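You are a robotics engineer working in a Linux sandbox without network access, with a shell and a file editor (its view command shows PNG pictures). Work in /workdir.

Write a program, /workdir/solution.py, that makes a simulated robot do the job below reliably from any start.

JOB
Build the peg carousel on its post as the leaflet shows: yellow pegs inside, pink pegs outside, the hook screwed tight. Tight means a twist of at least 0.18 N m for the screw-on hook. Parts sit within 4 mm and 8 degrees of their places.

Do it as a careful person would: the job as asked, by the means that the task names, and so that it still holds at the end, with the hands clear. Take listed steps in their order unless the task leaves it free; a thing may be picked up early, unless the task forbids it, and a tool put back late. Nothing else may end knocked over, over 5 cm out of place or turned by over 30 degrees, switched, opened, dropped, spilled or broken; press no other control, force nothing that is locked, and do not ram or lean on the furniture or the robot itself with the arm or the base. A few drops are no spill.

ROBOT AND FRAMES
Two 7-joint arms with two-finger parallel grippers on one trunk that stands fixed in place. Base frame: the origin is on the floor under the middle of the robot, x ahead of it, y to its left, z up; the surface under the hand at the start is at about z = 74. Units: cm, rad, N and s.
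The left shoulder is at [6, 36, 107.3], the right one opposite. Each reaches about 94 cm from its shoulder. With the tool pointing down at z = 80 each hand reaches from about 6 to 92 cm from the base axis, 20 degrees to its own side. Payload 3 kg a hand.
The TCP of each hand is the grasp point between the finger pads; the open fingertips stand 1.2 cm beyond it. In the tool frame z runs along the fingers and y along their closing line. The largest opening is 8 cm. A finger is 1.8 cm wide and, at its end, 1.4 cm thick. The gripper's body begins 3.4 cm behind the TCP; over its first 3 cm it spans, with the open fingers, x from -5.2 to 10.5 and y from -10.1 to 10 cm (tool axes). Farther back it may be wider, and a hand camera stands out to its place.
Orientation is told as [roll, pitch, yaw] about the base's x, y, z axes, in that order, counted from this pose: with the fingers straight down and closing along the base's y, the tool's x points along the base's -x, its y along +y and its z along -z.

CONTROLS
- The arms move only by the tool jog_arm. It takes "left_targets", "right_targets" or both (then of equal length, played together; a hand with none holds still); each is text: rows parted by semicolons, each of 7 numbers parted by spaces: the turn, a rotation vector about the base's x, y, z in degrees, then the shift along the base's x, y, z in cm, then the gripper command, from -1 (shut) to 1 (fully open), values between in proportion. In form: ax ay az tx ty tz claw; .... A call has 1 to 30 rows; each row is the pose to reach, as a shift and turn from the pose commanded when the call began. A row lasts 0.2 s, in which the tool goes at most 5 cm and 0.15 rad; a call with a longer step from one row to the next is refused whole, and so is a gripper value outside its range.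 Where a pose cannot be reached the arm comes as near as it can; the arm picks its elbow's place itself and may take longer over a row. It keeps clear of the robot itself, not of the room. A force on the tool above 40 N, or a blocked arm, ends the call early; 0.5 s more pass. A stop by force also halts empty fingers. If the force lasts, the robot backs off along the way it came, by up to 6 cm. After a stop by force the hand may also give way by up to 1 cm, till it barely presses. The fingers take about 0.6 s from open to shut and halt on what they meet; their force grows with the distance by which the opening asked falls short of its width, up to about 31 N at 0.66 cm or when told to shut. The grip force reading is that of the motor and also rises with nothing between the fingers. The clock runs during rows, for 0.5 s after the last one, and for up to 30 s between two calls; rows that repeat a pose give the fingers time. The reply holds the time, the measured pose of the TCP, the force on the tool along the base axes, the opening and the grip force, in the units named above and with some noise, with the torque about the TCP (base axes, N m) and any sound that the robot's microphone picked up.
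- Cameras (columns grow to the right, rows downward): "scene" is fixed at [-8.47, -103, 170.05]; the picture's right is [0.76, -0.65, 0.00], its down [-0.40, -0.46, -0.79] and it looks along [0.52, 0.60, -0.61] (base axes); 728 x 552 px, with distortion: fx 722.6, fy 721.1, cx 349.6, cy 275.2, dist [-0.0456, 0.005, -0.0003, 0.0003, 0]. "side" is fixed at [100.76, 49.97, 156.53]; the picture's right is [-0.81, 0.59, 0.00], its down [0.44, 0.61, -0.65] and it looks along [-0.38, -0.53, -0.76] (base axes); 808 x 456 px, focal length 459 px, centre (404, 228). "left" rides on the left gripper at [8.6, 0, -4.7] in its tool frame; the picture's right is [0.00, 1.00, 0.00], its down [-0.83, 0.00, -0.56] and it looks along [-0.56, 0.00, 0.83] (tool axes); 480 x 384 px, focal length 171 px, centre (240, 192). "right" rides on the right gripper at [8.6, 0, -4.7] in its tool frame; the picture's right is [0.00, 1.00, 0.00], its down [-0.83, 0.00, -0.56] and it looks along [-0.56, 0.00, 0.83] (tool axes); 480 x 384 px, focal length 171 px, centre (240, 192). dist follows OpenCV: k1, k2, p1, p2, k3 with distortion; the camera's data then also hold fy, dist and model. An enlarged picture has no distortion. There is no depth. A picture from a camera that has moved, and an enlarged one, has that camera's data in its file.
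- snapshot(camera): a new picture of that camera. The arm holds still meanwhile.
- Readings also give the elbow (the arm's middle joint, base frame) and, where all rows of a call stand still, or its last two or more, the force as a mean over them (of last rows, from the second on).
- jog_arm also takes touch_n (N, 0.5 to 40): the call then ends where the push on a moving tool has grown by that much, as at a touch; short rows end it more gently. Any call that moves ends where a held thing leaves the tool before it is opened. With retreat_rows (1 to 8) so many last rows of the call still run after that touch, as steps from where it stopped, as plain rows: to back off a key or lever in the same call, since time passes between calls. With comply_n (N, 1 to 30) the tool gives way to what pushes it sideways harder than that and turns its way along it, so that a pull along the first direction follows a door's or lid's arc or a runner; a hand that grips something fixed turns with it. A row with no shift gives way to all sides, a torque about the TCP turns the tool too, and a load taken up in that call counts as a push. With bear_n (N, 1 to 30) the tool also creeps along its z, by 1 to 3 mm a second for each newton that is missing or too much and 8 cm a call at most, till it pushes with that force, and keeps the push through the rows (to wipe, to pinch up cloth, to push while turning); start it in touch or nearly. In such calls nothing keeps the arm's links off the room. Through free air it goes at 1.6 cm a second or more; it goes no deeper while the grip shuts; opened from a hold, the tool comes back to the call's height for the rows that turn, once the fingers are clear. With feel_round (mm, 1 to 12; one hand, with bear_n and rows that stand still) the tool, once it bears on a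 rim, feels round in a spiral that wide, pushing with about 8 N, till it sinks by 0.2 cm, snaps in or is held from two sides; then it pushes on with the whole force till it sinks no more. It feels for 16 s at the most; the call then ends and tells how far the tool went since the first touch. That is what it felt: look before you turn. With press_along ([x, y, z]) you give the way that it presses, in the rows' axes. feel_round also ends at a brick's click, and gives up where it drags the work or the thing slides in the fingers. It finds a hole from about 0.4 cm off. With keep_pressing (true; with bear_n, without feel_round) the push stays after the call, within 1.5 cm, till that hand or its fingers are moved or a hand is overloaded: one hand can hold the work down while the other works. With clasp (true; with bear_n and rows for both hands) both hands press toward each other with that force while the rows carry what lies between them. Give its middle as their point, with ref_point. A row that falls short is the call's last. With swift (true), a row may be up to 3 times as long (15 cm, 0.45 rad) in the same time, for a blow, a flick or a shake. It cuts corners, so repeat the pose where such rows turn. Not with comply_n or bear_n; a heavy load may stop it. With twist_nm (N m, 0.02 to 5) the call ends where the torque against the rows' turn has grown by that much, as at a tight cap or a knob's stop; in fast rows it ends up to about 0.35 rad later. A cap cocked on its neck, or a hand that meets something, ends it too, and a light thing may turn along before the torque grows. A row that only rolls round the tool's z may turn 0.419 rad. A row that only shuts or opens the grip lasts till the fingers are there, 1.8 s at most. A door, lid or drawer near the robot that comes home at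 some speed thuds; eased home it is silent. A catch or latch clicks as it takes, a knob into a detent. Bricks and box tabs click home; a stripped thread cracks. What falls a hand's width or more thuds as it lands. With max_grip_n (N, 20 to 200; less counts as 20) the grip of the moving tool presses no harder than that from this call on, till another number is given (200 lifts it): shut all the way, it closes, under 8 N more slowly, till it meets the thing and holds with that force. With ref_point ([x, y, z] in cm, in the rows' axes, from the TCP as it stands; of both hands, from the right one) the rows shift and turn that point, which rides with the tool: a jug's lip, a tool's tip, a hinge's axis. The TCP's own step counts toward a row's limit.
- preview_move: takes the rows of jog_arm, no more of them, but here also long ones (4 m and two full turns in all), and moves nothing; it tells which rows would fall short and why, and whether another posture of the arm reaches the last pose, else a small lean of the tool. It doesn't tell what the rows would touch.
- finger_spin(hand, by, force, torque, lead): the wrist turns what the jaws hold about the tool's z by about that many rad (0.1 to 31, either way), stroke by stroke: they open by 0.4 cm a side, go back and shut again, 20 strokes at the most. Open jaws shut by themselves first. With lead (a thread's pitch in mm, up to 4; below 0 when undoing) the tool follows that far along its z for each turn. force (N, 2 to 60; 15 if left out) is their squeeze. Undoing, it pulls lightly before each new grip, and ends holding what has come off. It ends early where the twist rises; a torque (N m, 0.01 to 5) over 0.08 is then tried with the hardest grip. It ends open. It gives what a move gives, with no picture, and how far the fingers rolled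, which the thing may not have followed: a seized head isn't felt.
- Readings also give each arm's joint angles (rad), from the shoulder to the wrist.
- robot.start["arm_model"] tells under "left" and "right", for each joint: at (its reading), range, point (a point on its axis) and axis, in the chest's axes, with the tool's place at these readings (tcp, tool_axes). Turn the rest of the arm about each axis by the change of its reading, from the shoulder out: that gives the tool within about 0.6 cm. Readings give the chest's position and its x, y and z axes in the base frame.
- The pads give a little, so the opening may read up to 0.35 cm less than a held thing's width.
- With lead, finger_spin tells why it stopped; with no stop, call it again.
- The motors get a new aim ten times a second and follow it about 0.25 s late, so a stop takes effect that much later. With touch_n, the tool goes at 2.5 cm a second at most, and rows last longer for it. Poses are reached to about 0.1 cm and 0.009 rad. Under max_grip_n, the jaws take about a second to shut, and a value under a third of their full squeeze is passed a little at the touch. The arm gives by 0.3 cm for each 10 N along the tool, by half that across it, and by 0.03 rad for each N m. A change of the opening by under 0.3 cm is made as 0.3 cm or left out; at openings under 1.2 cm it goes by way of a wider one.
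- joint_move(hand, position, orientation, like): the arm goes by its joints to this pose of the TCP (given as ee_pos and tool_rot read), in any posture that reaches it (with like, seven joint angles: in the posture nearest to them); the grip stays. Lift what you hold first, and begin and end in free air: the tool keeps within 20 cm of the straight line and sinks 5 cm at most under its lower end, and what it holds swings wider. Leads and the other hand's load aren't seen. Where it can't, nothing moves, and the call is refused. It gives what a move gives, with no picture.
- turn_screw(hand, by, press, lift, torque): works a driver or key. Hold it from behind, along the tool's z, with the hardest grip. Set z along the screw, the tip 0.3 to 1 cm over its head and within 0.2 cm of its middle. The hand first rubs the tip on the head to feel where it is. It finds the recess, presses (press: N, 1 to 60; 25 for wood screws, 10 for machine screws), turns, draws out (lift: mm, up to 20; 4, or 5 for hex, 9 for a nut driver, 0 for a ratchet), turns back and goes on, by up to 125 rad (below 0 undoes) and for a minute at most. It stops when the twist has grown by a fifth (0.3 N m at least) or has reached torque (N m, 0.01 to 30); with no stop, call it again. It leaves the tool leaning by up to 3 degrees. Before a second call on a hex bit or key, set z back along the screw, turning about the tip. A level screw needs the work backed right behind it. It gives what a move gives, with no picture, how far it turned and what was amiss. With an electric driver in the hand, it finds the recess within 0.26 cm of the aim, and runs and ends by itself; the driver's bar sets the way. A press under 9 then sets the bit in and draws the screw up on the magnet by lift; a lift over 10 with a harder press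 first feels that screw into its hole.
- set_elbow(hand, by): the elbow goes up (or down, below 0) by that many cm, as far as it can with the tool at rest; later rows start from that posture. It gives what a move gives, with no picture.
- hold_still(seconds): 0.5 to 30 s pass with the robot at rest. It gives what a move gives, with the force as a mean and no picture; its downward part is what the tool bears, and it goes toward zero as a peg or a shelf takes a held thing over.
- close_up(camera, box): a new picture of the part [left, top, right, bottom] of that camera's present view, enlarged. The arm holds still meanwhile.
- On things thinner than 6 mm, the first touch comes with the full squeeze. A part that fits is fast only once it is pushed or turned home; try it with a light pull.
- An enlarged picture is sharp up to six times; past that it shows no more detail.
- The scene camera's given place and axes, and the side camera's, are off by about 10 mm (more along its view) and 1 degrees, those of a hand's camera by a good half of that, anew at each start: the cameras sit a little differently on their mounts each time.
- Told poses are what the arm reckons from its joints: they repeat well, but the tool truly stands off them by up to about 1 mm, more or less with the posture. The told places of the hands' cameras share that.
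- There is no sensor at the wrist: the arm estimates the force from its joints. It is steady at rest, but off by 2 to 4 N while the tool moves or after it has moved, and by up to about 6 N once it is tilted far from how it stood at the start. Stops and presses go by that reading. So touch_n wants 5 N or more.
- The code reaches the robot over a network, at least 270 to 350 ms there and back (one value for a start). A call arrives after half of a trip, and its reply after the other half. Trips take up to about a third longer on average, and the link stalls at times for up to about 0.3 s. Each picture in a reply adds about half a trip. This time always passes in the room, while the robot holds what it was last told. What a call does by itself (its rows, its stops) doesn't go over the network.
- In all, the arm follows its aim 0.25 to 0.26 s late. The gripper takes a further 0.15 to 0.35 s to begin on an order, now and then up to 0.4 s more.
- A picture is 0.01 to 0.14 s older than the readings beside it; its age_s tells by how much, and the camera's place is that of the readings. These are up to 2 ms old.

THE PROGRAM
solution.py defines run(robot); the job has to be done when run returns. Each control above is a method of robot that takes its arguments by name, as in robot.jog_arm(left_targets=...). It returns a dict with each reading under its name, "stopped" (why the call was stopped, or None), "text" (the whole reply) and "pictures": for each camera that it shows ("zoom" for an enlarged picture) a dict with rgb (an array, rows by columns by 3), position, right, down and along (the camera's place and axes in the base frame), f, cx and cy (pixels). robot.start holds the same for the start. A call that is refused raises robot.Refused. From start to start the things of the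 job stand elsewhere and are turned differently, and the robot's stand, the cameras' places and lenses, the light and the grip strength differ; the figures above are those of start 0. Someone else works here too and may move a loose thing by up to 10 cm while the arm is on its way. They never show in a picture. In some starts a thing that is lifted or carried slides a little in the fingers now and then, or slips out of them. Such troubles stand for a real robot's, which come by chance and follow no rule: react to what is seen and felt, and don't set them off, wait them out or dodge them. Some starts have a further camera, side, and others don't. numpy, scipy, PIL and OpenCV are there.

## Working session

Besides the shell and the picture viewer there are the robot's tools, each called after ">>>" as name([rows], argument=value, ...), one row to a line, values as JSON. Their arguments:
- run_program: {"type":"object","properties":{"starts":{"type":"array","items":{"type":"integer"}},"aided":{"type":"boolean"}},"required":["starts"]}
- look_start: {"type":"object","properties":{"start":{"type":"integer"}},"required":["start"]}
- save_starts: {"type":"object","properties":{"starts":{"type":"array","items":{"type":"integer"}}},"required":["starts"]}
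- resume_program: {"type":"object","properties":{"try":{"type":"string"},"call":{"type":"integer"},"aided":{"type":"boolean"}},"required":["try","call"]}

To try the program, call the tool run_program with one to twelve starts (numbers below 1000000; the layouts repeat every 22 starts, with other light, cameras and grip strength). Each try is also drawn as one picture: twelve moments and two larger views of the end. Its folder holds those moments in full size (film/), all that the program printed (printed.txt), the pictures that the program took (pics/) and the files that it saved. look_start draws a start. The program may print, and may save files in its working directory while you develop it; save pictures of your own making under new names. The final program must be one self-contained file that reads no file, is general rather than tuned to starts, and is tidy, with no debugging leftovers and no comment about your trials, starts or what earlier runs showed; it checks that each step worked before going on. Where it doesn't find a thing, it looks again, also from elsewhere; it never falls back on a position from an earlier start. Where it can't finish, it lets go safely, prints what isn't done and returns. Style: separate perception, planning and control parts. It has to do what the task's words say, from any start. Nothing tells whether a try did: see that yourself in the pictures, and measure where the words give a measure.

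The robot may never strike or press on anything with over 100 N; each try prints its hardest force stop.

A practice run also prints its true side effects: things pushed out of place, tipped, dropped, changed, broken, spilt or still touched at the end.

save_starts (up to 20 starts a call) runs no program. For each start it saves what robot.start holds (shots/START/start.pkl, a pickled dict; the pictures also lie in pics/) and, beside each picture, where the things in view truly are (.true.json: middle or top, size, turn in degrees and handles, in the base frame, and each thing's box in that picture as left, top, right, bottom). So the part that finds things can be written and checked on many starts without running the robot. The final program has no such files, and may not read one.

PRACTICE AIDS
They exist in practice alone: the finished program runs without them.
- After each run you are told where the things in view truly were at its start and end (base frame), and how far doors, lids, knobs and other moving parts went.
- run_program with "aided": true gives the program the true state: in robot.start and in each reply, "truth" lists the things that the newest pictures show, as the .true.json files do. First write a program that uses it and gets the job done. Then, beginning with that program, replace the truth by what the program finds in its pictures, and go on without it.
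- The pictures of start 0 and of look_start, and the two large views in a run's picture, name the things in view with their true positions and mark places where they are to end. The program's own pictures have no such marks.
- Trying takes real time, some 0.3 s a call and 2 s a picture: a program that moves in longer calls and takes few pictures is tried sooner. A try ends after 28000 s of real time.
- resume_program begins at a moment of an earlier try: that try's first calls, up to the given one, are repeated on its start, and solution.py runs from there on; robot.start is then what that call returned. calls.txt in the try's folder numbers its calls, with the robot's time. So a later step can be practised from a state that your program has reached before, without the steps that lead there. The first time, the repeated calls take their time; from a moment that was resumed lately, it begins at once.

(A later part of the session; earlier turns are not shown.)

View /tmp/m.png

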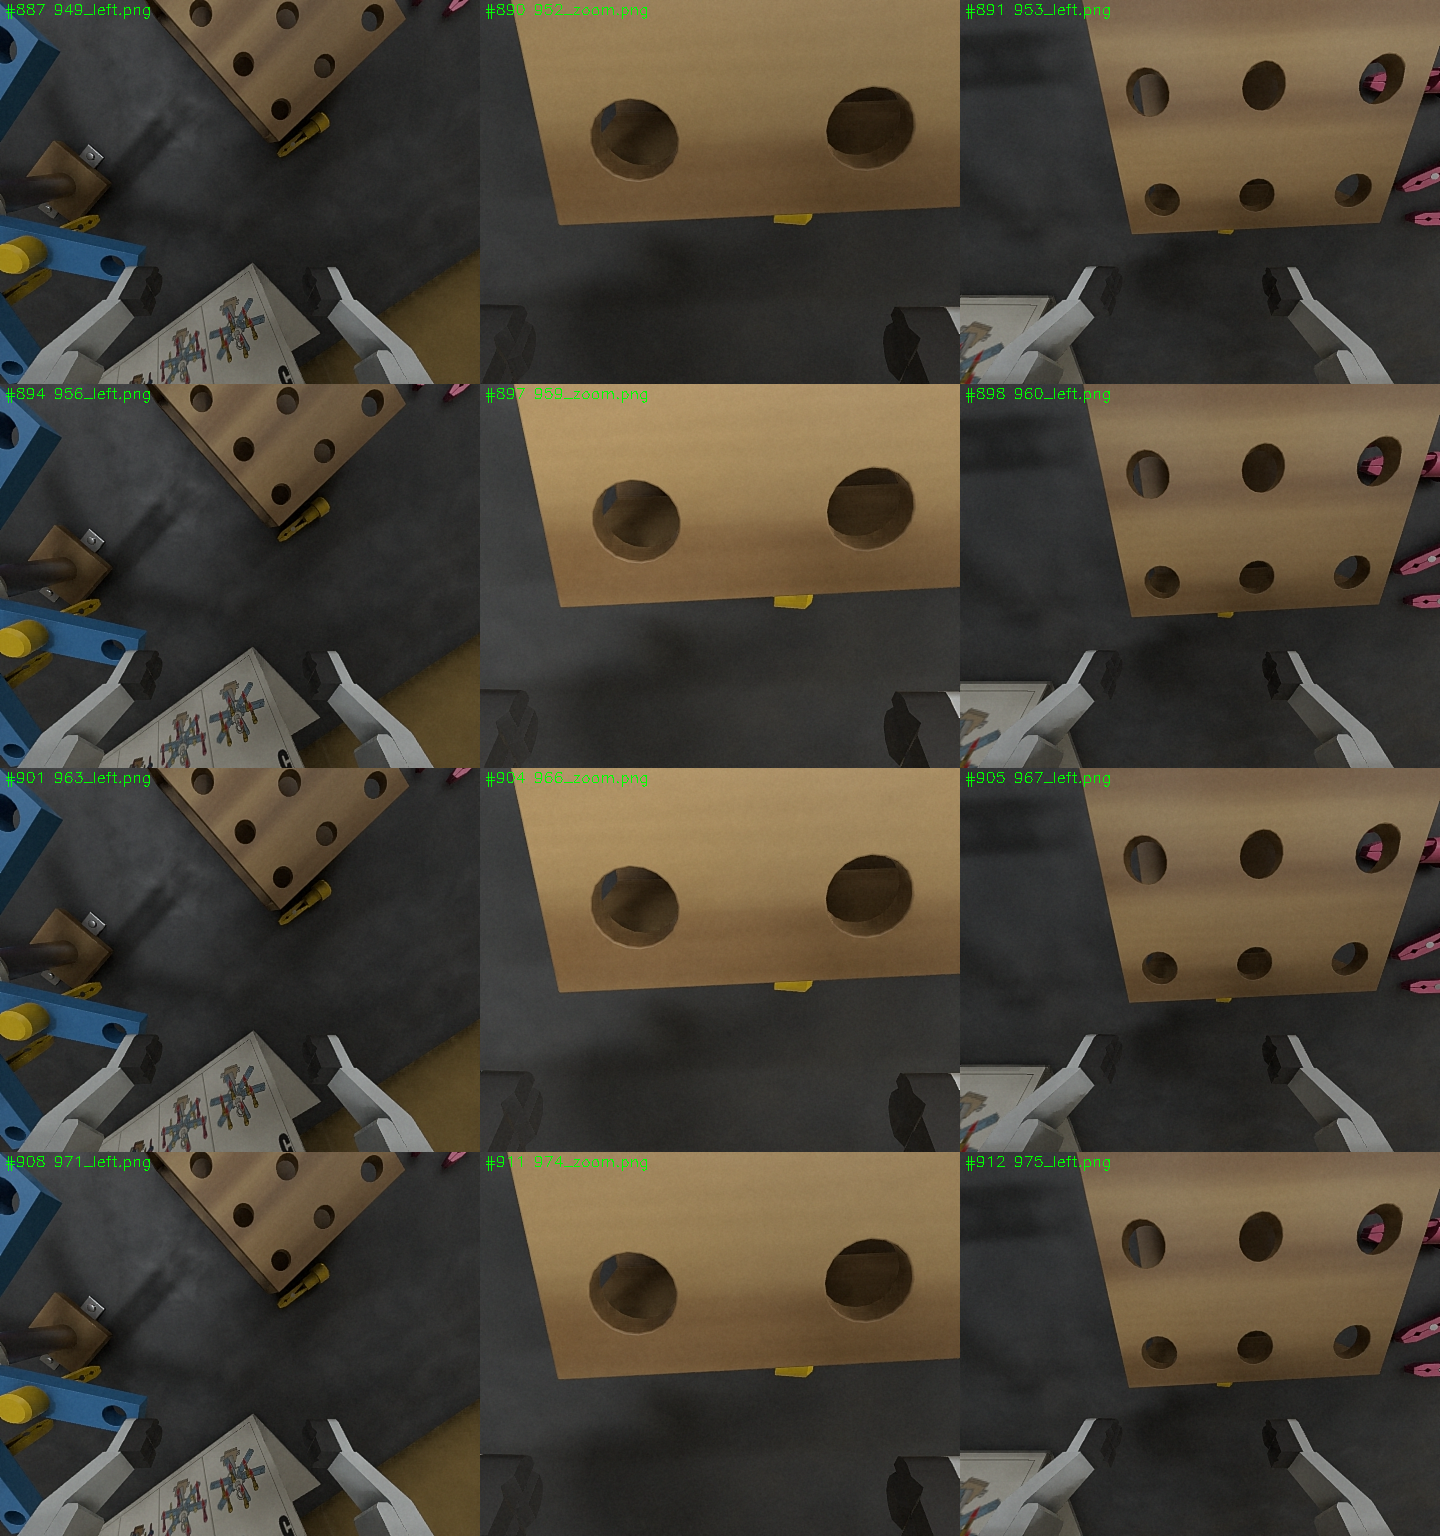

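```bash
cd /workdir; wc -l src/*.py; cat src/i_skills.py
```

```text
   289 src/a_geometry.py
   111 src/b_shapes.py
   370 src/c_fit.py
   472 src/d_find.py
   173 src/e_kinematics.py
   177 src/f_room.py
   743 src/g_plan.py
   142 src/h_control.py
   487 src/i_skills.py
   176 src/j_job.py
  3140 total


class Worker:
    """The robot's skills. Each checks its own outcome, and raises Trouble with the hand in free air if that is bad."""

    def __init__(self, robot):
        self.rig, self.scene = Rig(robot), Scene()
        self.hold, self.last_seen = None, None
        self.mishaps, self.searched, self.vain_looks = [], [], []

    def planner(self):
        return Planner(self.rig, self.scene, self.mishaps)

    def mishap(self, hand, tool, words):
        """A Trouble to raise; later plans shun the tool pose at which it came about."""
        self.mishaps.append((hand, tool))
        return Trouble(words)

    def holds(self, hand):
        return self.hold is not None and self.hold.hand == hand

    # Moving

    def travel(self, hand, target, opening=None):
        """Through free air to a pose; an empty hand's jaws go to the opening on the way."""
        rig, opening = self.rig, None if self.holds(hand) else opening
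        route = self.planner().route(hand, target, max(opening or 0, rig.opening(hand)), self.hold)
        if route is None:
            self.draw_back(hand)
            raise self.mishap(hand, target, f"the {hand} hand has no free way")
        if opening:
            rig.claws[hand] = rig.claw_for(opening)
        arrived = rig.follow(hand, route)
        self.feel_hold()
        if not arrived:
            raise self.mishap(hand, target, f"the {hand} hand didn't get to its goal ({rig.stopped or 'out of reach'})")
        if opening and abs(rig.opening(hand) - opening) > 0.3:
            rig.set_opening(hand, opening)

    def draw_back(self, hand):
        """Raises the elbows, and feels its way a little up and toward the shoulder if the hand is down low."""
        for each in HANDS:
            self.rig.call("set_elbow", hand=each, by=15)
        tool = self.rig.tool(hand)
        homeward = unit(self.rig.chains[hand].points[0] - tool[:3, 3])
        if tool[2, 3] < TABLE + 28:
            self.rig.glide(hand, shifted(tool, 4 * unit(Z - tool[:3, 2] + 0.5 * homeward)), touch_n=8)

    def park(self, hand):
        if gap(self.rig.tool(hand), PARKED[hand])[0] > 2:
            self.travel(hand, PARKED[hand])

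    def go_to_work(self, hand, target, opening=None):
        self.park(OTHER[hand])
        self.travel(hand, target, opening)

    # Looking

    def view_past(self, hand, *zoom):
        """A picture in which a held part only stands in the way."""
        view = self.rig.view(hand, *zoom)
        view.blockers += [self.hold.part.moved(self.carried().at)] if self.hold else []
        return view

    def survey(self):
        """Finds the table and the fixtures from high up, and then the parts and the cameras' true places from nearer."""
        rig, scene = self.rig, self.scene
        views = [rig.as_view(hand, rig.robot.start["pictures"][hand]) for hand in HANDS]
        for stations in STATIONS:
            for hand in sorted(HANDS, key=lambda hand: -abs(rig.tool(OTHER[hand])[1, 3] - stations[hand][1, 3])):
                self.travel(hand, stations[hand])
            views += [rig.view(hand) for hand in HANDS]
            for view in views[-2:]:
                view.camera.grey = table_grey(view)
            scene.table = Table(views)
            scene.discover(views, scene.FIXTURES, 1)
            if not scene.missing(scene.FIXTURES):
                break
        else:
            raise Trouble("the post, the rack and the leaflet can't all be found")
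        post = scene.the("post")
        places, weights = scene.whereabouts(post.middle, 36)
        unseen = weights
        for hand in HANDS:
            earlier, unseen = [], np.maximum(unseen, 0.3 * weights)
            for _ in range(3):
                views.append(self.look_out([hand], places, unseen, earlier)[1])
                unseen = unseen * (1 - 0.75 * made_out(views[-1], places, scene.things))
        views.append(self.close_look(post, POST_SHOULDER + SPIGOT_LENGTH))
        scene.calibrate(views, list(rig.cameras.values()))
        scene.discover(views)
        self.searched = views
        for view in views:
            view.forget_workings()

    def look_out(self, hands, places, weights, earlier, zoom=()):
        """Takes one of the hands to where it sees much of the weighted places, and gives it with its picture."""
        lookout = self.planner().lookout(hands, places, weights, earlier, self.hold)
        if lookout is None:
            raise Trouble("there is no place to look from")
        hand, tool = lookout
        self.go_to_work(hand, tool, MAX_OPENING)
        earlier.append(tool)
        return hand, self.view_past(hand, *zoom)

    def close_look(self, thing, height, radius=7.5, earlier=None):
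        """An enlarged picture of a thing from above."""
        ring = thing.at[:3, 3] + Z * height + polygon(8) @ np.eye(2, 3) * 0.6 * radius
        return self.look_out(HANDS, ring, np.ones(8), [] if earlier is None else earlier, (thing.middle, radius))[1]

    def search(self):
        """Looks for what is missing, first where it was last seen and then ever farther round."""
        scene, views, earlier = self.scene, self.searched, []
        middle = scene.the("post").middle if self.last_seen is None else self.last_seen
        unseen = 1.0
        for spread in (12, 14, 18, 24, 30, 40, 50, 60, 70, 80) if not views else (80,) * 8:
            places, weights = scene.whereabouts(middle, spread)
            weights = weights * unseen * (0.001 + scene.suspicion(views, places) ** 2)
            views.append(self.look_out(HANDS, places, weights, earlier)[1])
            del earlier[:-1]
            scene.review(views[-1])
            scene.discover(views[-4:])
            scene.discover_aloft(views[-2:])
            if not scene.missing():
                break
            unseen = unseen * (1 - 0.8 * made_out(views[-1], places, scene.things))
        views.clear()

    def look_at(self, hand, part):
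        """Sees exactly where a loose part lies, from the hand above it."""
        view = self.view_past(hand, part.middle, part.shape.radius + 3.5)
        if not self.scene.identify(part, view):
            self.forget(part)
            self.scene.review(self.view_past(hand))
            raise Trouble(f"the {part.kind} isn't where it was")
        self.scene.review(view)

    def look_again(self, part, hands=HANDS):
        """The same from a lookout; after a failure, the next one is turned otherwise."""
        marks = apply(part.at, part.shape.core)
        self.look_at(self.look_out(hands, marks, np.ones(len(marks)), self.vain_looks)[0], part)
        self.vain_looks.clear()

    def forget(self, part):
        self.last_seen, self.searched = part.middle, []
        self.scene.things.remove(part)

    # Holding

    def carried(self):
        """The held part, at the pose that the tool gives it."""
        hold = self.hold
        hold.part.at = self.rig.tool(hold.hand) @ inverse(hold.grip)
        return hold.part

    def feel_hold(self):
        """Gives the held part up for lost if the jaws have shut on nothing."""
        hold = self.hold
        if hold and self.rig.stopped:
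            self.rig.call("hold_still", seconds=1)
        if hold and self.rig.opening(hold.hand) < 0.4:
            self.forget(self.carried())
            self.hold = None
            self.rig.set_opening(hold.hand, min(hold.site.width + LET_GO, MAX_OPENING))
            raise Trouble(f"the {hold.part.kind} isn't in the {hold.hand} hand")

    def view_hold(self, views=None):
        """Finds out how the part sits in the fingers. Tells whether it could be made out."""
        hold, part, tool = self.hold, self.carried(), self.rig.tool(self.hold.hand)
        seen = self.scene.see_in_hand(part, tool, views or [self.rig.view(hold.hand, part.middle, part.shape.radius + 2)])
        hold.grip = inverse(part.at) @ tool
        return seen

    def see_hold(self, views=None):
        """Makes sure of how the part sits in the fingers, and tells whether that is much as it was thought to."""
        self.feel_hold()
        hold, part, before = self.hold, self.hold.part, self.carried().at
        if not self.view_hold(views):
            hold.unsure = True
            raise Trouble(f"the {part.kind} can't be made out in the {hold.hand} hand")
        far, angle = gap(spun(part.at, before) if hold.site.closing is None or part.shape is PEG else part.at, before)
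        return far < 0.5 and angle < 0.15

    def let_go(self, way):
        """Opens the hand a little and draws it back."""
        hold, rig = self.hold, self.rig
        self.carried().state, self.hold = "loose", None
        rig.set_opening(hold.hand, min(rig.opening(hold.hand) + LET_GO, MAX_OPENING))
        rig.glide(hold.hand, shifted(rig.tool(hold.hand), 0.4 * way), touch_n=12)
        if not rig.stopped:
            rig.glide(hold.hand, shifted(rig.tool(hold.hand), 0.6 * way))

    def pick(self, pick):
        rig, hand, part = self.rig, pick.hold.hand, pick.hold.part
        self.go_to_work(hand, pick.hover, pick.opening)
        for _ in range(3):
            self.look_at(hand, part)
            planned, pick = pick, self.planner().repick(pick)
            if pick is None:
                raise self.mishap(hand, planned.tool, f"the {part.kind} can't be gripped as planned")
            if gap(pick.hover, rig.tool(hand))[0] < 0.8 and abs(pick.opening - planned.opening) < 0.1:
                break
            self.travel(hand, pick.hover, pick.opening)
        rig.glide(hand, pick.hover, shifted(pick.tool, unit(pick.way) * 3.5))
        if not rig.glide(hand, pick.tool, touch_n=9) and gap(rig.tool(hand), pick.tool)[0] > 0.25:
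            rig.glide(hand, pick.hover)
            self.scene.review(rig.view(hand))
            raise self.mishap(hand, pick.tool, f"the fingers met something on the way to the {part.kind}")
        if abs(rig.shut(hand) - pick.hold.site.width + 0.1) > 0.6:
            rig.set_opening(hand, pick.opening)
            rig.glide(hand, pick.hover)
            self.scene.review(rig.view(hand))
            raise self.mishap(hand, pick.tool, f"the fingers missed the {part.kind}")
        self.hold, part.state = pick.hold, "held"
        part.lay_at.append(part.middle)
        rig.glide(hand, pick.hover)
        self.see_hold()

    def push(self, push):
        """With the held peg or the shut fingers, once a closer look bears the plan out."""
        rig, hand, part = self.rig, push.hand, push.part
        before = part.at
        self.look_again(part, [hand])
        far, angle = gap(spun(part.at, before) if part.shape.rolls else part.at, before)
        if far > 0.3 or angle > 0.1:
            return
        self.go_to_work(hand, shifted(push.tool, push.way))
        if self.hold and not self.see_hold():
            return
        if not self.hold:
            rig.shut(hand)
        rig.glide(hand, shifted(push.tool, unit(push.way) * 3.5))
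        if rig.glide(hand, push.tool, touch_n=7):
            rig.glide(hand, shifted(push.tool, push.stroke), step=0.5, touch_n=8)
        moved = rig.tool(hand)[:3, 3] - push.tool[:3, 3]
        rig.glide(hand, shifted(rig.tool(hand), -0.15 * unit(push.stroke) + push.way))
        self.mishaps.append((hand, push.tool))
        part.at = shifted(part.at, moved * (0.6, 0.6, 0))
        self.forget(part)

    def put_down(self, lay):
        rig, hand, part = self.rig, self.hold.hand, self.hold.part
        self.go_to_work(hand, lay.hover)
        if not self.hold.unsure and not self.see_hold():
            return
        rig.glide(hand, shifted(lay.tool, Z * 3.5))
        self.feel_hold()
        rig.glide(hand, lay.tool, touch_n=7)
        self.feel_hold()
        self.let_go(lay.way)
        self.look_at(hand, part)

    def lower_and_let_go(self):
        """Takes the held part straight down till it meets something, and leaves it there."""
        hand, part = self.hold.hand, self.carried()
        self.rig.glide(hand, shifted(self.rig.tool(hand), Z * (TABLE - part.skin()[:, 2].min())), touch_n=6)
        self.mishaps.append((hand, self.rig.tool(hand)))
        self.let_go(Z * 12)
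        self.forget(part)

    def hand_over(self, other, at):
        rig, hold, part = self.rig, self.hold, self.hold.part
        back, opening = pose(-Z * STAND_OFF), min(other.site.width + LET_GO, MAX_OPENING)
        self.go_to_work(hold.hand, at @ hold.grip)
        self.travel(other.hand, at @ other.grip @ back, opening)
        if not self.see_hold([rig.view(hand, self.carried().middle, part.shape.radius + 2) for hand in HANDS]):
            return
        target = (spun(part.at, at) if other.site.closing is None else part.at) @ other.grip
        rig.glide(other.hand, target @ back, target @ pose(-Z * 2.5))
        there = rig.glide(other.hand, target, touch_n=8)
        if not there or abs(rig.shut(other.hand) - other.site.width + 0.1) > 0.4:
            rig.set_opening(other.hand, opening)
            rig.glide(other.hand, target @ back)
            self.feel_hold()
            raise self.mishap(other.hand, target, f"the {other.hand} hand didn't get hold of the {part.kind}")
        self.let_go(-STAND_OFF * rig.tool(hold.hand)[:3, 2])
        self.hold, part.state = Hold(other.hand, part, other.site, inverse(part.at) @ rig.tool(other.hand)), "held"
        rig.glide(other.hand, rig.tool(other.hand) @ back)
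        self.see_hold()

    # Mounting

    def aim(self, seat):
        """Hovers the part over its place by pictures that show both. Gives the tool's last pose, unless the part has slid."""
        rig, hold, part = self.rig, self.hold, self.hold.part
        lift, tool = Z * (FITTINGS[part.kind].entry + HOVER), seat.tool
        for _ in range(4):
            goal = seat.carrier.at @ seat.place
            view = rig.view(hold.hand, (self.carried().middle + goal[:3, 3] - Z * 2) / 2, part.shape.radius + 4.5)
            if not self.see_hold([view]):
                return None
            self.scene.see_carrier(seat.carrier, [view], part)
            goal = seat.carrier.at @ seat.place
            tool = (spun(goal, part.at) if part.shape.rolls else goal) @ hold.grip
            far, angle = gap(shifted(tool, lift), rig.tool(hold.hand))
            rig.glide(hold.hand, shifted(tool, lift))
            if far < 0.3 and angle < 0.04:
                break
        return tool

    def mount(self, seat):
        rig, hand, part = self.rig, self.hold.hand, self.hold.part
        fitting = FITTINGS[part.kind]
        hover = shifted(seat.tool, Z * (fitting.entry + HOVER))
        self.go_to_work(hand, shifted(hover, Z * 0.7))
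        tool = self.aim(seat)
        if tool is None:
            return
        rig.glide(hand, shifted(tool, -Z * 0.2), touch_n=fitting.push)
        if not self.gets_on(seat):
            rig.glide(hand, shifted(rig.tool(hand), Z * (hover[2, 3] - rig.tool(hand)[2, 3])))
            raise self.mishap(hand, seat.tool, f"the {part.kind} doesn't go on")
        if part.shape is HOOK:
            self.stroke(hand, STROKE, bear_n=4)
        self.let_go(Z * 5)
        self.check_mounted(part, seat.carrier, seat.place, rig.view(hand, part.middle, part.shape.radius + 2))

    def height_over(self, seat):
        """How far the held part is over its place; an arm is looked at, since it may have swung in the fingers."""
        self.feel_hold()
        if self.hold.part.shape is ARM:
            self.view_hold()
        return self.carried().at[2, 3] - (seat.carrier.at @ seat.place)[2, 3]

    def gets_on(self, seat):
        """Feels round for the part's place if need be. Tells whether the part is on, if not quite home where it is an arm."""
        rig, hand, part = self.rig, self.hold.hand, self.hold.part
        fitting = FITTINGS[part.kind]
        if self.height_over(seat) < 0.35:
            return True
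        if angle_between(part.at[:3, 2], Z) < 0.2:
            rig.jog(hand, rig.rows(hand, [rig.tool(hand)] * 2), bear_n=fitting.push, feel_round=4, press_along=[0, 0, -1])
        return self.height_over(seat) < (fitting.entry - 1 if part.shape is ARM else 0.35)

    def press_home(self, part, goal):
        """Presses the part down if it has stuck on the way to its place, and then gives a picture of it."""
        rig, (x, y, height) = self.rig, part.at[:3, 3] - goal[:3, 3]
        stuck = part.shape is not HOOK and np.hypot(x, y) < 0.7 and 0.2 < height < FITTINGS[part.kind].entry - 0.5
        press = self.planner().press(part, goal) if stuck else None
        if press is None:
            return None
        hand, tool = press
        self.go_to_work(hand, shifted(tool, Z * (height + 3)))
        rig.shut(hand)
        rig.glide(hand, tool, touch_n=15)
        rig.glide(hand, shifted(tool, Z * 6))
        rig.set_opening(hand, SCREW_OPENING)
        return rig.view(hand, part.middle, part.shape.radius + 2)

    def check_mounted(self, part, carrier, place, view):
        """By this picture, or else by one from elsewhere. A part that can't be got home is looked for anew."""
        def shows_it_home(view):
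            if view and part.shape is PEG:
                self.scene.see_carrier(carrier, [view], part)
            return view and self.scene.sits_home(part, carrier, place, [view])

        if not (shows_it_home(view) or shows_it_home(self.close_look(part, 0, part.shape.radius + 2, [view.blockers[0].at]))
                or shows_it_home(self.press_home(part, carrier.at @ place))):
            self.forget(part)
            raise Trouble(f"the {part.kind} isn't seen in its place")
        part.state = "mounted"

    def arm_views(self):
        """Goes round the carousel, and gives each of its arms with an enlarged picture of it."""
        unseen, earlier = self.scene.of("arm", "mounted"), []
        while unseen and len(earlier) < 7:
            holes = [apply(arm.at, [(x, 0, ARM_SOCKET_TOP) for x in ARM_HOLES.values()]) for arm in unseen]
            hand, whole = self.look_out(HANDS, np.vstack(holes), np.ones(2 * len(holes)), earlier)
            for arm, places in list(zip(unseen, holes)):
                if made_out(whole, places, self.scene.things).min() > 0.5 - 0.06 * len(earlier):
                    unseen.remove(arm)
                    yield arm, self.rig.view(hand, arm.middle, 8)
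        if unseen:
            raise Trouble("not all arms of the carousel can be seen")

    def inspect(self):
        """Sees how the arms stand now that the hook holds them, and that the pegs so far hang in them."""
        scene, doubtful = self.scene, []
        hub = scene.the("hub")
        for arm, view in self.arm_views():
            arm.at = level = pose((*arm.at[:2, 3], hub.at[2, 3] + HUB_DECK), frame(hub.at[:3, 2], arm.at[:3, 0]))
            if not scene.see_arm(arm, [view]):
                doubtful.append((arm, hub, inverse(hub.at) @ level, view))
            for kind in ("yellow peg", "pink peg"):
                place = FITTINGS[kind].places[0]
                doubtful += [(peg, arm, place, view) for peg in scene.of(kind, "mounted")
                             if gap(peg.at, arm.at @ place)[0] < 2.5 and not scene.sits_home(peg, arm, place, [view])]
        for doubt in doubtful:
            self.check_mounted(*doubt)

    # Screwing

    def round_post(self, hand, angle, swing, lead=0.0):
        """Poses that turn the tool clockwise about the hub's axis, and sink it by `lead` for each whole turn."""
        axis, tool = self.scene.the("hub").at[:3, 3], self.rig.tool(hand)
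        angles = np.linspace(0, angle, 2 + int(abs(angle) / swing))[1:]
        return [shifted(twisted(tool, np.r_[0, 0, 0, -Z * a], axis), -Z * lead * a / (2 * np.pi)) for a in angles]

    def stroke(self, hand, angle, swing=0.13, **options):
        rows = self.rig.rows(hand, self.round_post(hand, angle, swing, HOOK_PITCH))
        self.rig.jog(hand, rows, **options)

    def see_hook(self, hand):
        hook = self.scene.the("hook")
        if not self.scene.refit(hook, [self.rig.view(hand, hook.middle, 6)], 0.3, 0.3, SETTLING):
            self.forget(hook)
            raise Trouble("the hook isn't seen in its place")

    def reach_for_hook(self):
        """Puts the open fingers round the top of the mounted hook. Gives the hand."""
        rig, hook = self.rig, self.scene.the("hook")
        options = self.planner().screwing_grips(hook)
        if not options:
            raise Trouble("no hand can turn the hook")
        hand, tool = options[0]
        self.go_to_work(hand, shifted(tool, Z * 5), SCREW_OPENING)
        self.see_hook(hand)
        tools = [at for _, at in self.planner().screwing_grips(hook, [hand]) if gap(at, tool)[1] < 1]
        tool = tools[0] if tools else tool
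        rig.glide(hand, shifted(tool, Z * 5))
        if not rig.glide(hand, tool, touch_n=8):
            rig.glide(hand, shifted(tool, Z * 5))
            raise self.mishap(hand, tool, "the fingers met the hook")
        return hand

    def leave_hook(self, hand):
        self.rig.set_opening(hand, SCREW_OPENING)
        self.rig.glide(hand, shifted(self.rig.tool(hand), Z * 6))
        self.see_hook(hand)

    def grip_ring(self, hand):
        if not 0.4 < self.rig.shut(hand) < 1.5:
            self.leave_hook(hand)
            raise Trouble("the fingers missed the hook's ring")

    def twist_held(self, hand):
        """How much the twist on the wrist drops as the fingers open; the reading's drift is the same both times."""
        held = self.rig.twist(hand)
        self.rig.set_opening(hand, 2.5)
        return held - self.rig.twist(hand)

    def turn_hook(self, hand, twists):
        """One stroke, in small steps where the twist is up. Notes the twists felt, and tells whether the hook is tight."""
        rig, hook = self.rig, self.scene.the("hook")
        left = min(STROKE, rig.chains[hand].roll_left(rig.joints(hand)) - 0.45)
        while left > 0.03:
            self.grip_ring(hand)
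            before, asked = rig.tool(hand), min(0.05 if twists[-1] > 0.1 else STROKE / 2, left)
            self.stroke(hand, asked, 0.06, twist_nm=0.22)
            left -= max(-rotvec(rig.tool(hand)[:3, :3] @ before[:3, :3].T)[2], 0.01) if rig.stopped else asked
            hook.at = rig.tool(hand) @ inverse(before) @ hook.at
            twists.append(self.twist_held(hand))
            if twists[-1] > TIGHT and twists[-2] > 0.6 * TIGHT:
                return True
        return False

    def screw_hook(self):
        """Turns the hook half a turn at a time till it is well tight, and sees that it has come down on the arms."""
        rig, hand, twists = self.rig, self.reach_for_hook(), [0.0]
        for _ in range(12):
            tight = self.turn_hook(hand, twists)
            if tight:
                break
            rig.set_opening(hand, SCREW_OPENING)
            if not rig.glide(hand, *self.round_post(hand, -STROKE, 0.5)):
                break
        self.leave_hook(hand)
        if not tight or self.scene.the("hook").at[2, 3] - self.scene.the("hub").at[2, 3] > HUB_SHOULDER + 0.35:
            raise Trouble("the hook isn't screwed down")

    def turn_carousel(self, angle):
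        """By the hook, clockwise, within the play that the hub has on the post."""
        hand = self.reach_for_hook()
        self.grip_ring(hand)
        self.stroke(hand, angle, 0.02)
        self.scene.turn_mounted(-angle)
        self.leave_hook(hand)

    def true_up(self):
        """Checks the carousel, and sets it in the middle of its play on the post."""
        self.inspect()
        for _ in range(2):
            twist = self.scene.twist_on_post()
            if abs(twist) < 0.017:
                break
            self.turn_carousel(np.clip(twist, -0.06, 0.06))
            self.inspect()
```

```bash
cd /workdir; cat src/j_job.py
```

```text
# ======================================================================================================================
# The job
# ======================================================================================================================

class Job:
    """Does the leaflet's steps in their order, deciding each move from what is known just then."""
    STEPS = ("hub", "arm", "hook", "yellow peg", "pink peg")
    MOST_TROUBLES, MOST_MOVES, MOST_SHOVES = 15, 130, 20

    def __init__(self, robot):
        self.worker = Worker(robot)
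        self.scene = self.worker.scene
        self.surveyed = self.tight = self.trued = self.checked = False
        self.purpose, self.given_up_on, self.shoves = "mount", [], 0

    def left(self, kind):
        return kinds()[kind].count - len(self.scene.of(kind, "mounted"))

    def step(self):
        """The kind of part whose turn it is."""
        return next((kind for kind in self.STEPS if self.left(kind)), None)

    def undone(self):
        """What remains to be done, in words."""
        words = [f"{self.left(kind)} x {kind} to mount" for kind in self.STEPS if self.left(kind)]
        return words + ["the hook to screw tight"] * (not self.tight) + ["the last check"] * (not self.checked)

    def progress(self):
        return sum(thing.state == "mounted" for thing in self.scene.things) + self.surveyed + self.tight

    def do(self):
        """Goes on as long as there is progress to show for the moves made and the troubles met."""
        moves = troubles = farthest = 0
        while self.undone() and troubles < self.MOST_TROUBLES and moves < self.MOST_MOVES:
            try:
                self.next_move()
            except Exception as trouble:
                print(f"Trying again: {trouble}.")
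                troubles += 1
            moves += 1
            if self.progress() > farthest:
                moves, troubles, self.shoves, farthest = 0, 0, 0, self.progress()
                self.worker.mishaps.clear()

    def next_move(self):
        worker, scene = self.worker, self.scene
        self.tight = self.tight and not self.left("hook")
        if not self.surveyed:
            worker.survey()
            self.surveyed = True
        elif worker.hold and self.purpose != "shove":
            self.go_on(worker.hold)
        elif scene.missing() not in ([], self.given_up_on):
            worker.search()
            self.given_up_on = scene.missing()
        elif worker.hold:
            self.shove_with(worker.hold)
        elif not self.left("hook") and not self.tight:
            worker.screw_hook()
            self.tight = True
        elif self.tight and not self.trued:
            self.trued = True
            worker.true_up()
        elif self.step():
            self.fetch(self.step())
        else:
            worker.true_up()
            self.checked = True

    def take(self, pick, purpose):
        """Makes the pick, if there is one, and tells whether there was."""
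        if pick:
            self.purpose = purpose
            self.worker.pick(pick)
        return bool(pick)

    def borrow(self, plan):
        """Makes sure of the stuck parts, or picks up a peg that would help to shove them. Tells whether it did either."""
        for part in plan.stuck_parts():
            if not part.sure and self.shoves < self.MOST_SHOVES:
                self.shoves += 1
                self.worker.look_again(part)
                return True
        pegs = [part for part in self.scene.loose_parts() + self.scene.of(self.step(), "mounted") if part.shape is PEG]
        pick = self.shoves < self.MOST_SHOVES and plan.stuck_parts() and plan.borrowing(plan.stuck_parts(), pegs)
        self.shoves += 2 * bool(pick)
        return self.take(pick, "shove")

    def shove(self, plan, parts, pushers):
        """Shoves one of the parts toward the open, if that can be done, and tells whether so."""
        push = self.shoves < self.MOST_SHOVES and plan.push(parts, pushers)
        if push:
            self.shoves += 1
            self.worker.push(push)
        return bool(push)

    def fetch(self, kind):
        """Picks up a part that the carousel would hem in, or else one to mount, or makes one of them free to pick up."""
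        plan, parts = self.worker.planner(), self.scene.of(kind, "loose")
        if not parts:
            self.given_up_on = []
            raise Trouble(f"no {kind} is in sight")
        parts.sort(key=lambda part: np.linalg.norm(part.middle - self.scene.the("post").middle))
        if kind in ("hub", "arm") and self.clear_ground(plan):
            return
        pick = plan.pick_to_mount(parts)
        if pick and pick.cost < AWKWARD:
            self.take(pick, "mount")
            return
        shift = plan.best_pick([part for part in parts if len(part.lay_at) < 4], plan.cost_to_lay)
        if not (self.take(shift if shift and shift.cost < AWKWARD else plan.blocker(parts), "shift")
                or self.borrow(plan) or self.take(pick, "mount") or self.take(shift, "shift")
                or self.shove(plan, parts, [Pusher(hand) for hand in HANDS])):
            self.worker.forget(parts[0])
            raise Trouble(f"no {kind} can be gripped")

    def clear_ground(self, plan):
        """Makes a move toward getting the parts out of tight places while there is room. Tells whether there was any."""
        parts, first = [part for part in plan.would_be_trapped() if len(part.lay_at) < 4], self.step() == "hub"
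        pick = plan.best_pick(parts, plan.cost_to_lay)
        return (self.take(pick if pick and pick.cost < AWKWARD else plan.blocker(parts), "shift")
                or first and self.borrow(plan) or self.take(pick, "shift")
                or first and self.shove(plan, plan.stuck_parts(), [Pusher(hand) for hand in HANDS]))

    def shove_with(self, hold):
        """Gets the borrowed peg held by its head, and shoves with it for as long as that is of use."""
        plan = self.worker.planner()
        handover = not (hold.endways or hold.unsure) and plan.handover(hold, plan.head_takeovers(hold))
        if handover:
            self.worker.hand_over(*handover)
        elif hold.unsure or not hold.endways or not self.shove(plan, plan.stuck_parts(), [Pusher(hold.hand, hold)]):
            self.purpose = "mount"

    def go_on(self, hold):
        """Mounts the held part, or hands it to the hand that can, or lays it where it is better placed."""
        worker, plan = self.worker, self.worker.planner()
        if self.purpose == "mount" and hold.part.kind == self.step() and not hold.unsure:
            if plan.seats(hold):
                return worker.mount(plan.seats(hold)[0])
            handover = plan.handover(hold, plan.takeovers(hold)) or plan.handover(hold, plan.relays(hold))
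            if handover:
                return worker.hand_over(*handover)
        lay = plan.spot(hold)
        if lay:
            return worker.put_down(lay)
        handover = plan.handover(hold, plan.side_takeovers(hold))
        if handover:
            return worker.hand_over(*handover)
        worker.lower_and_let_go()
        raise Trouble(f"there was no better place to put the {hold.part.kind} down")

    def wind_up(self):
        """Puts down what is held and takes both hands away."""
        worker = self.worker
        self.purpose = "mount" if self.purpose == "shove" else "shift"
        for attempt in range(6):
            try:
                if worker.hold and attempt < 3:
                    self.go_on(worker.hold)
                elif worker.hold:
                    worker.lower_and_let_go()
                else:
                    for hand in sorted(HANDS, key=lambda hand: -gap(worker.rig.tool(hand), PARKED[hand])[0]):
                        worker.park(hand)
                    return
            except Exception as trouble:
                print(f"While winding up: {trouble}.")


def run(robot):
    job = Job(robot)
    job.do()
    job.wind_up()
    print(f"Not done: {', '.join(job.undone())}." if job.undone() else "The carousel is built.")
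```

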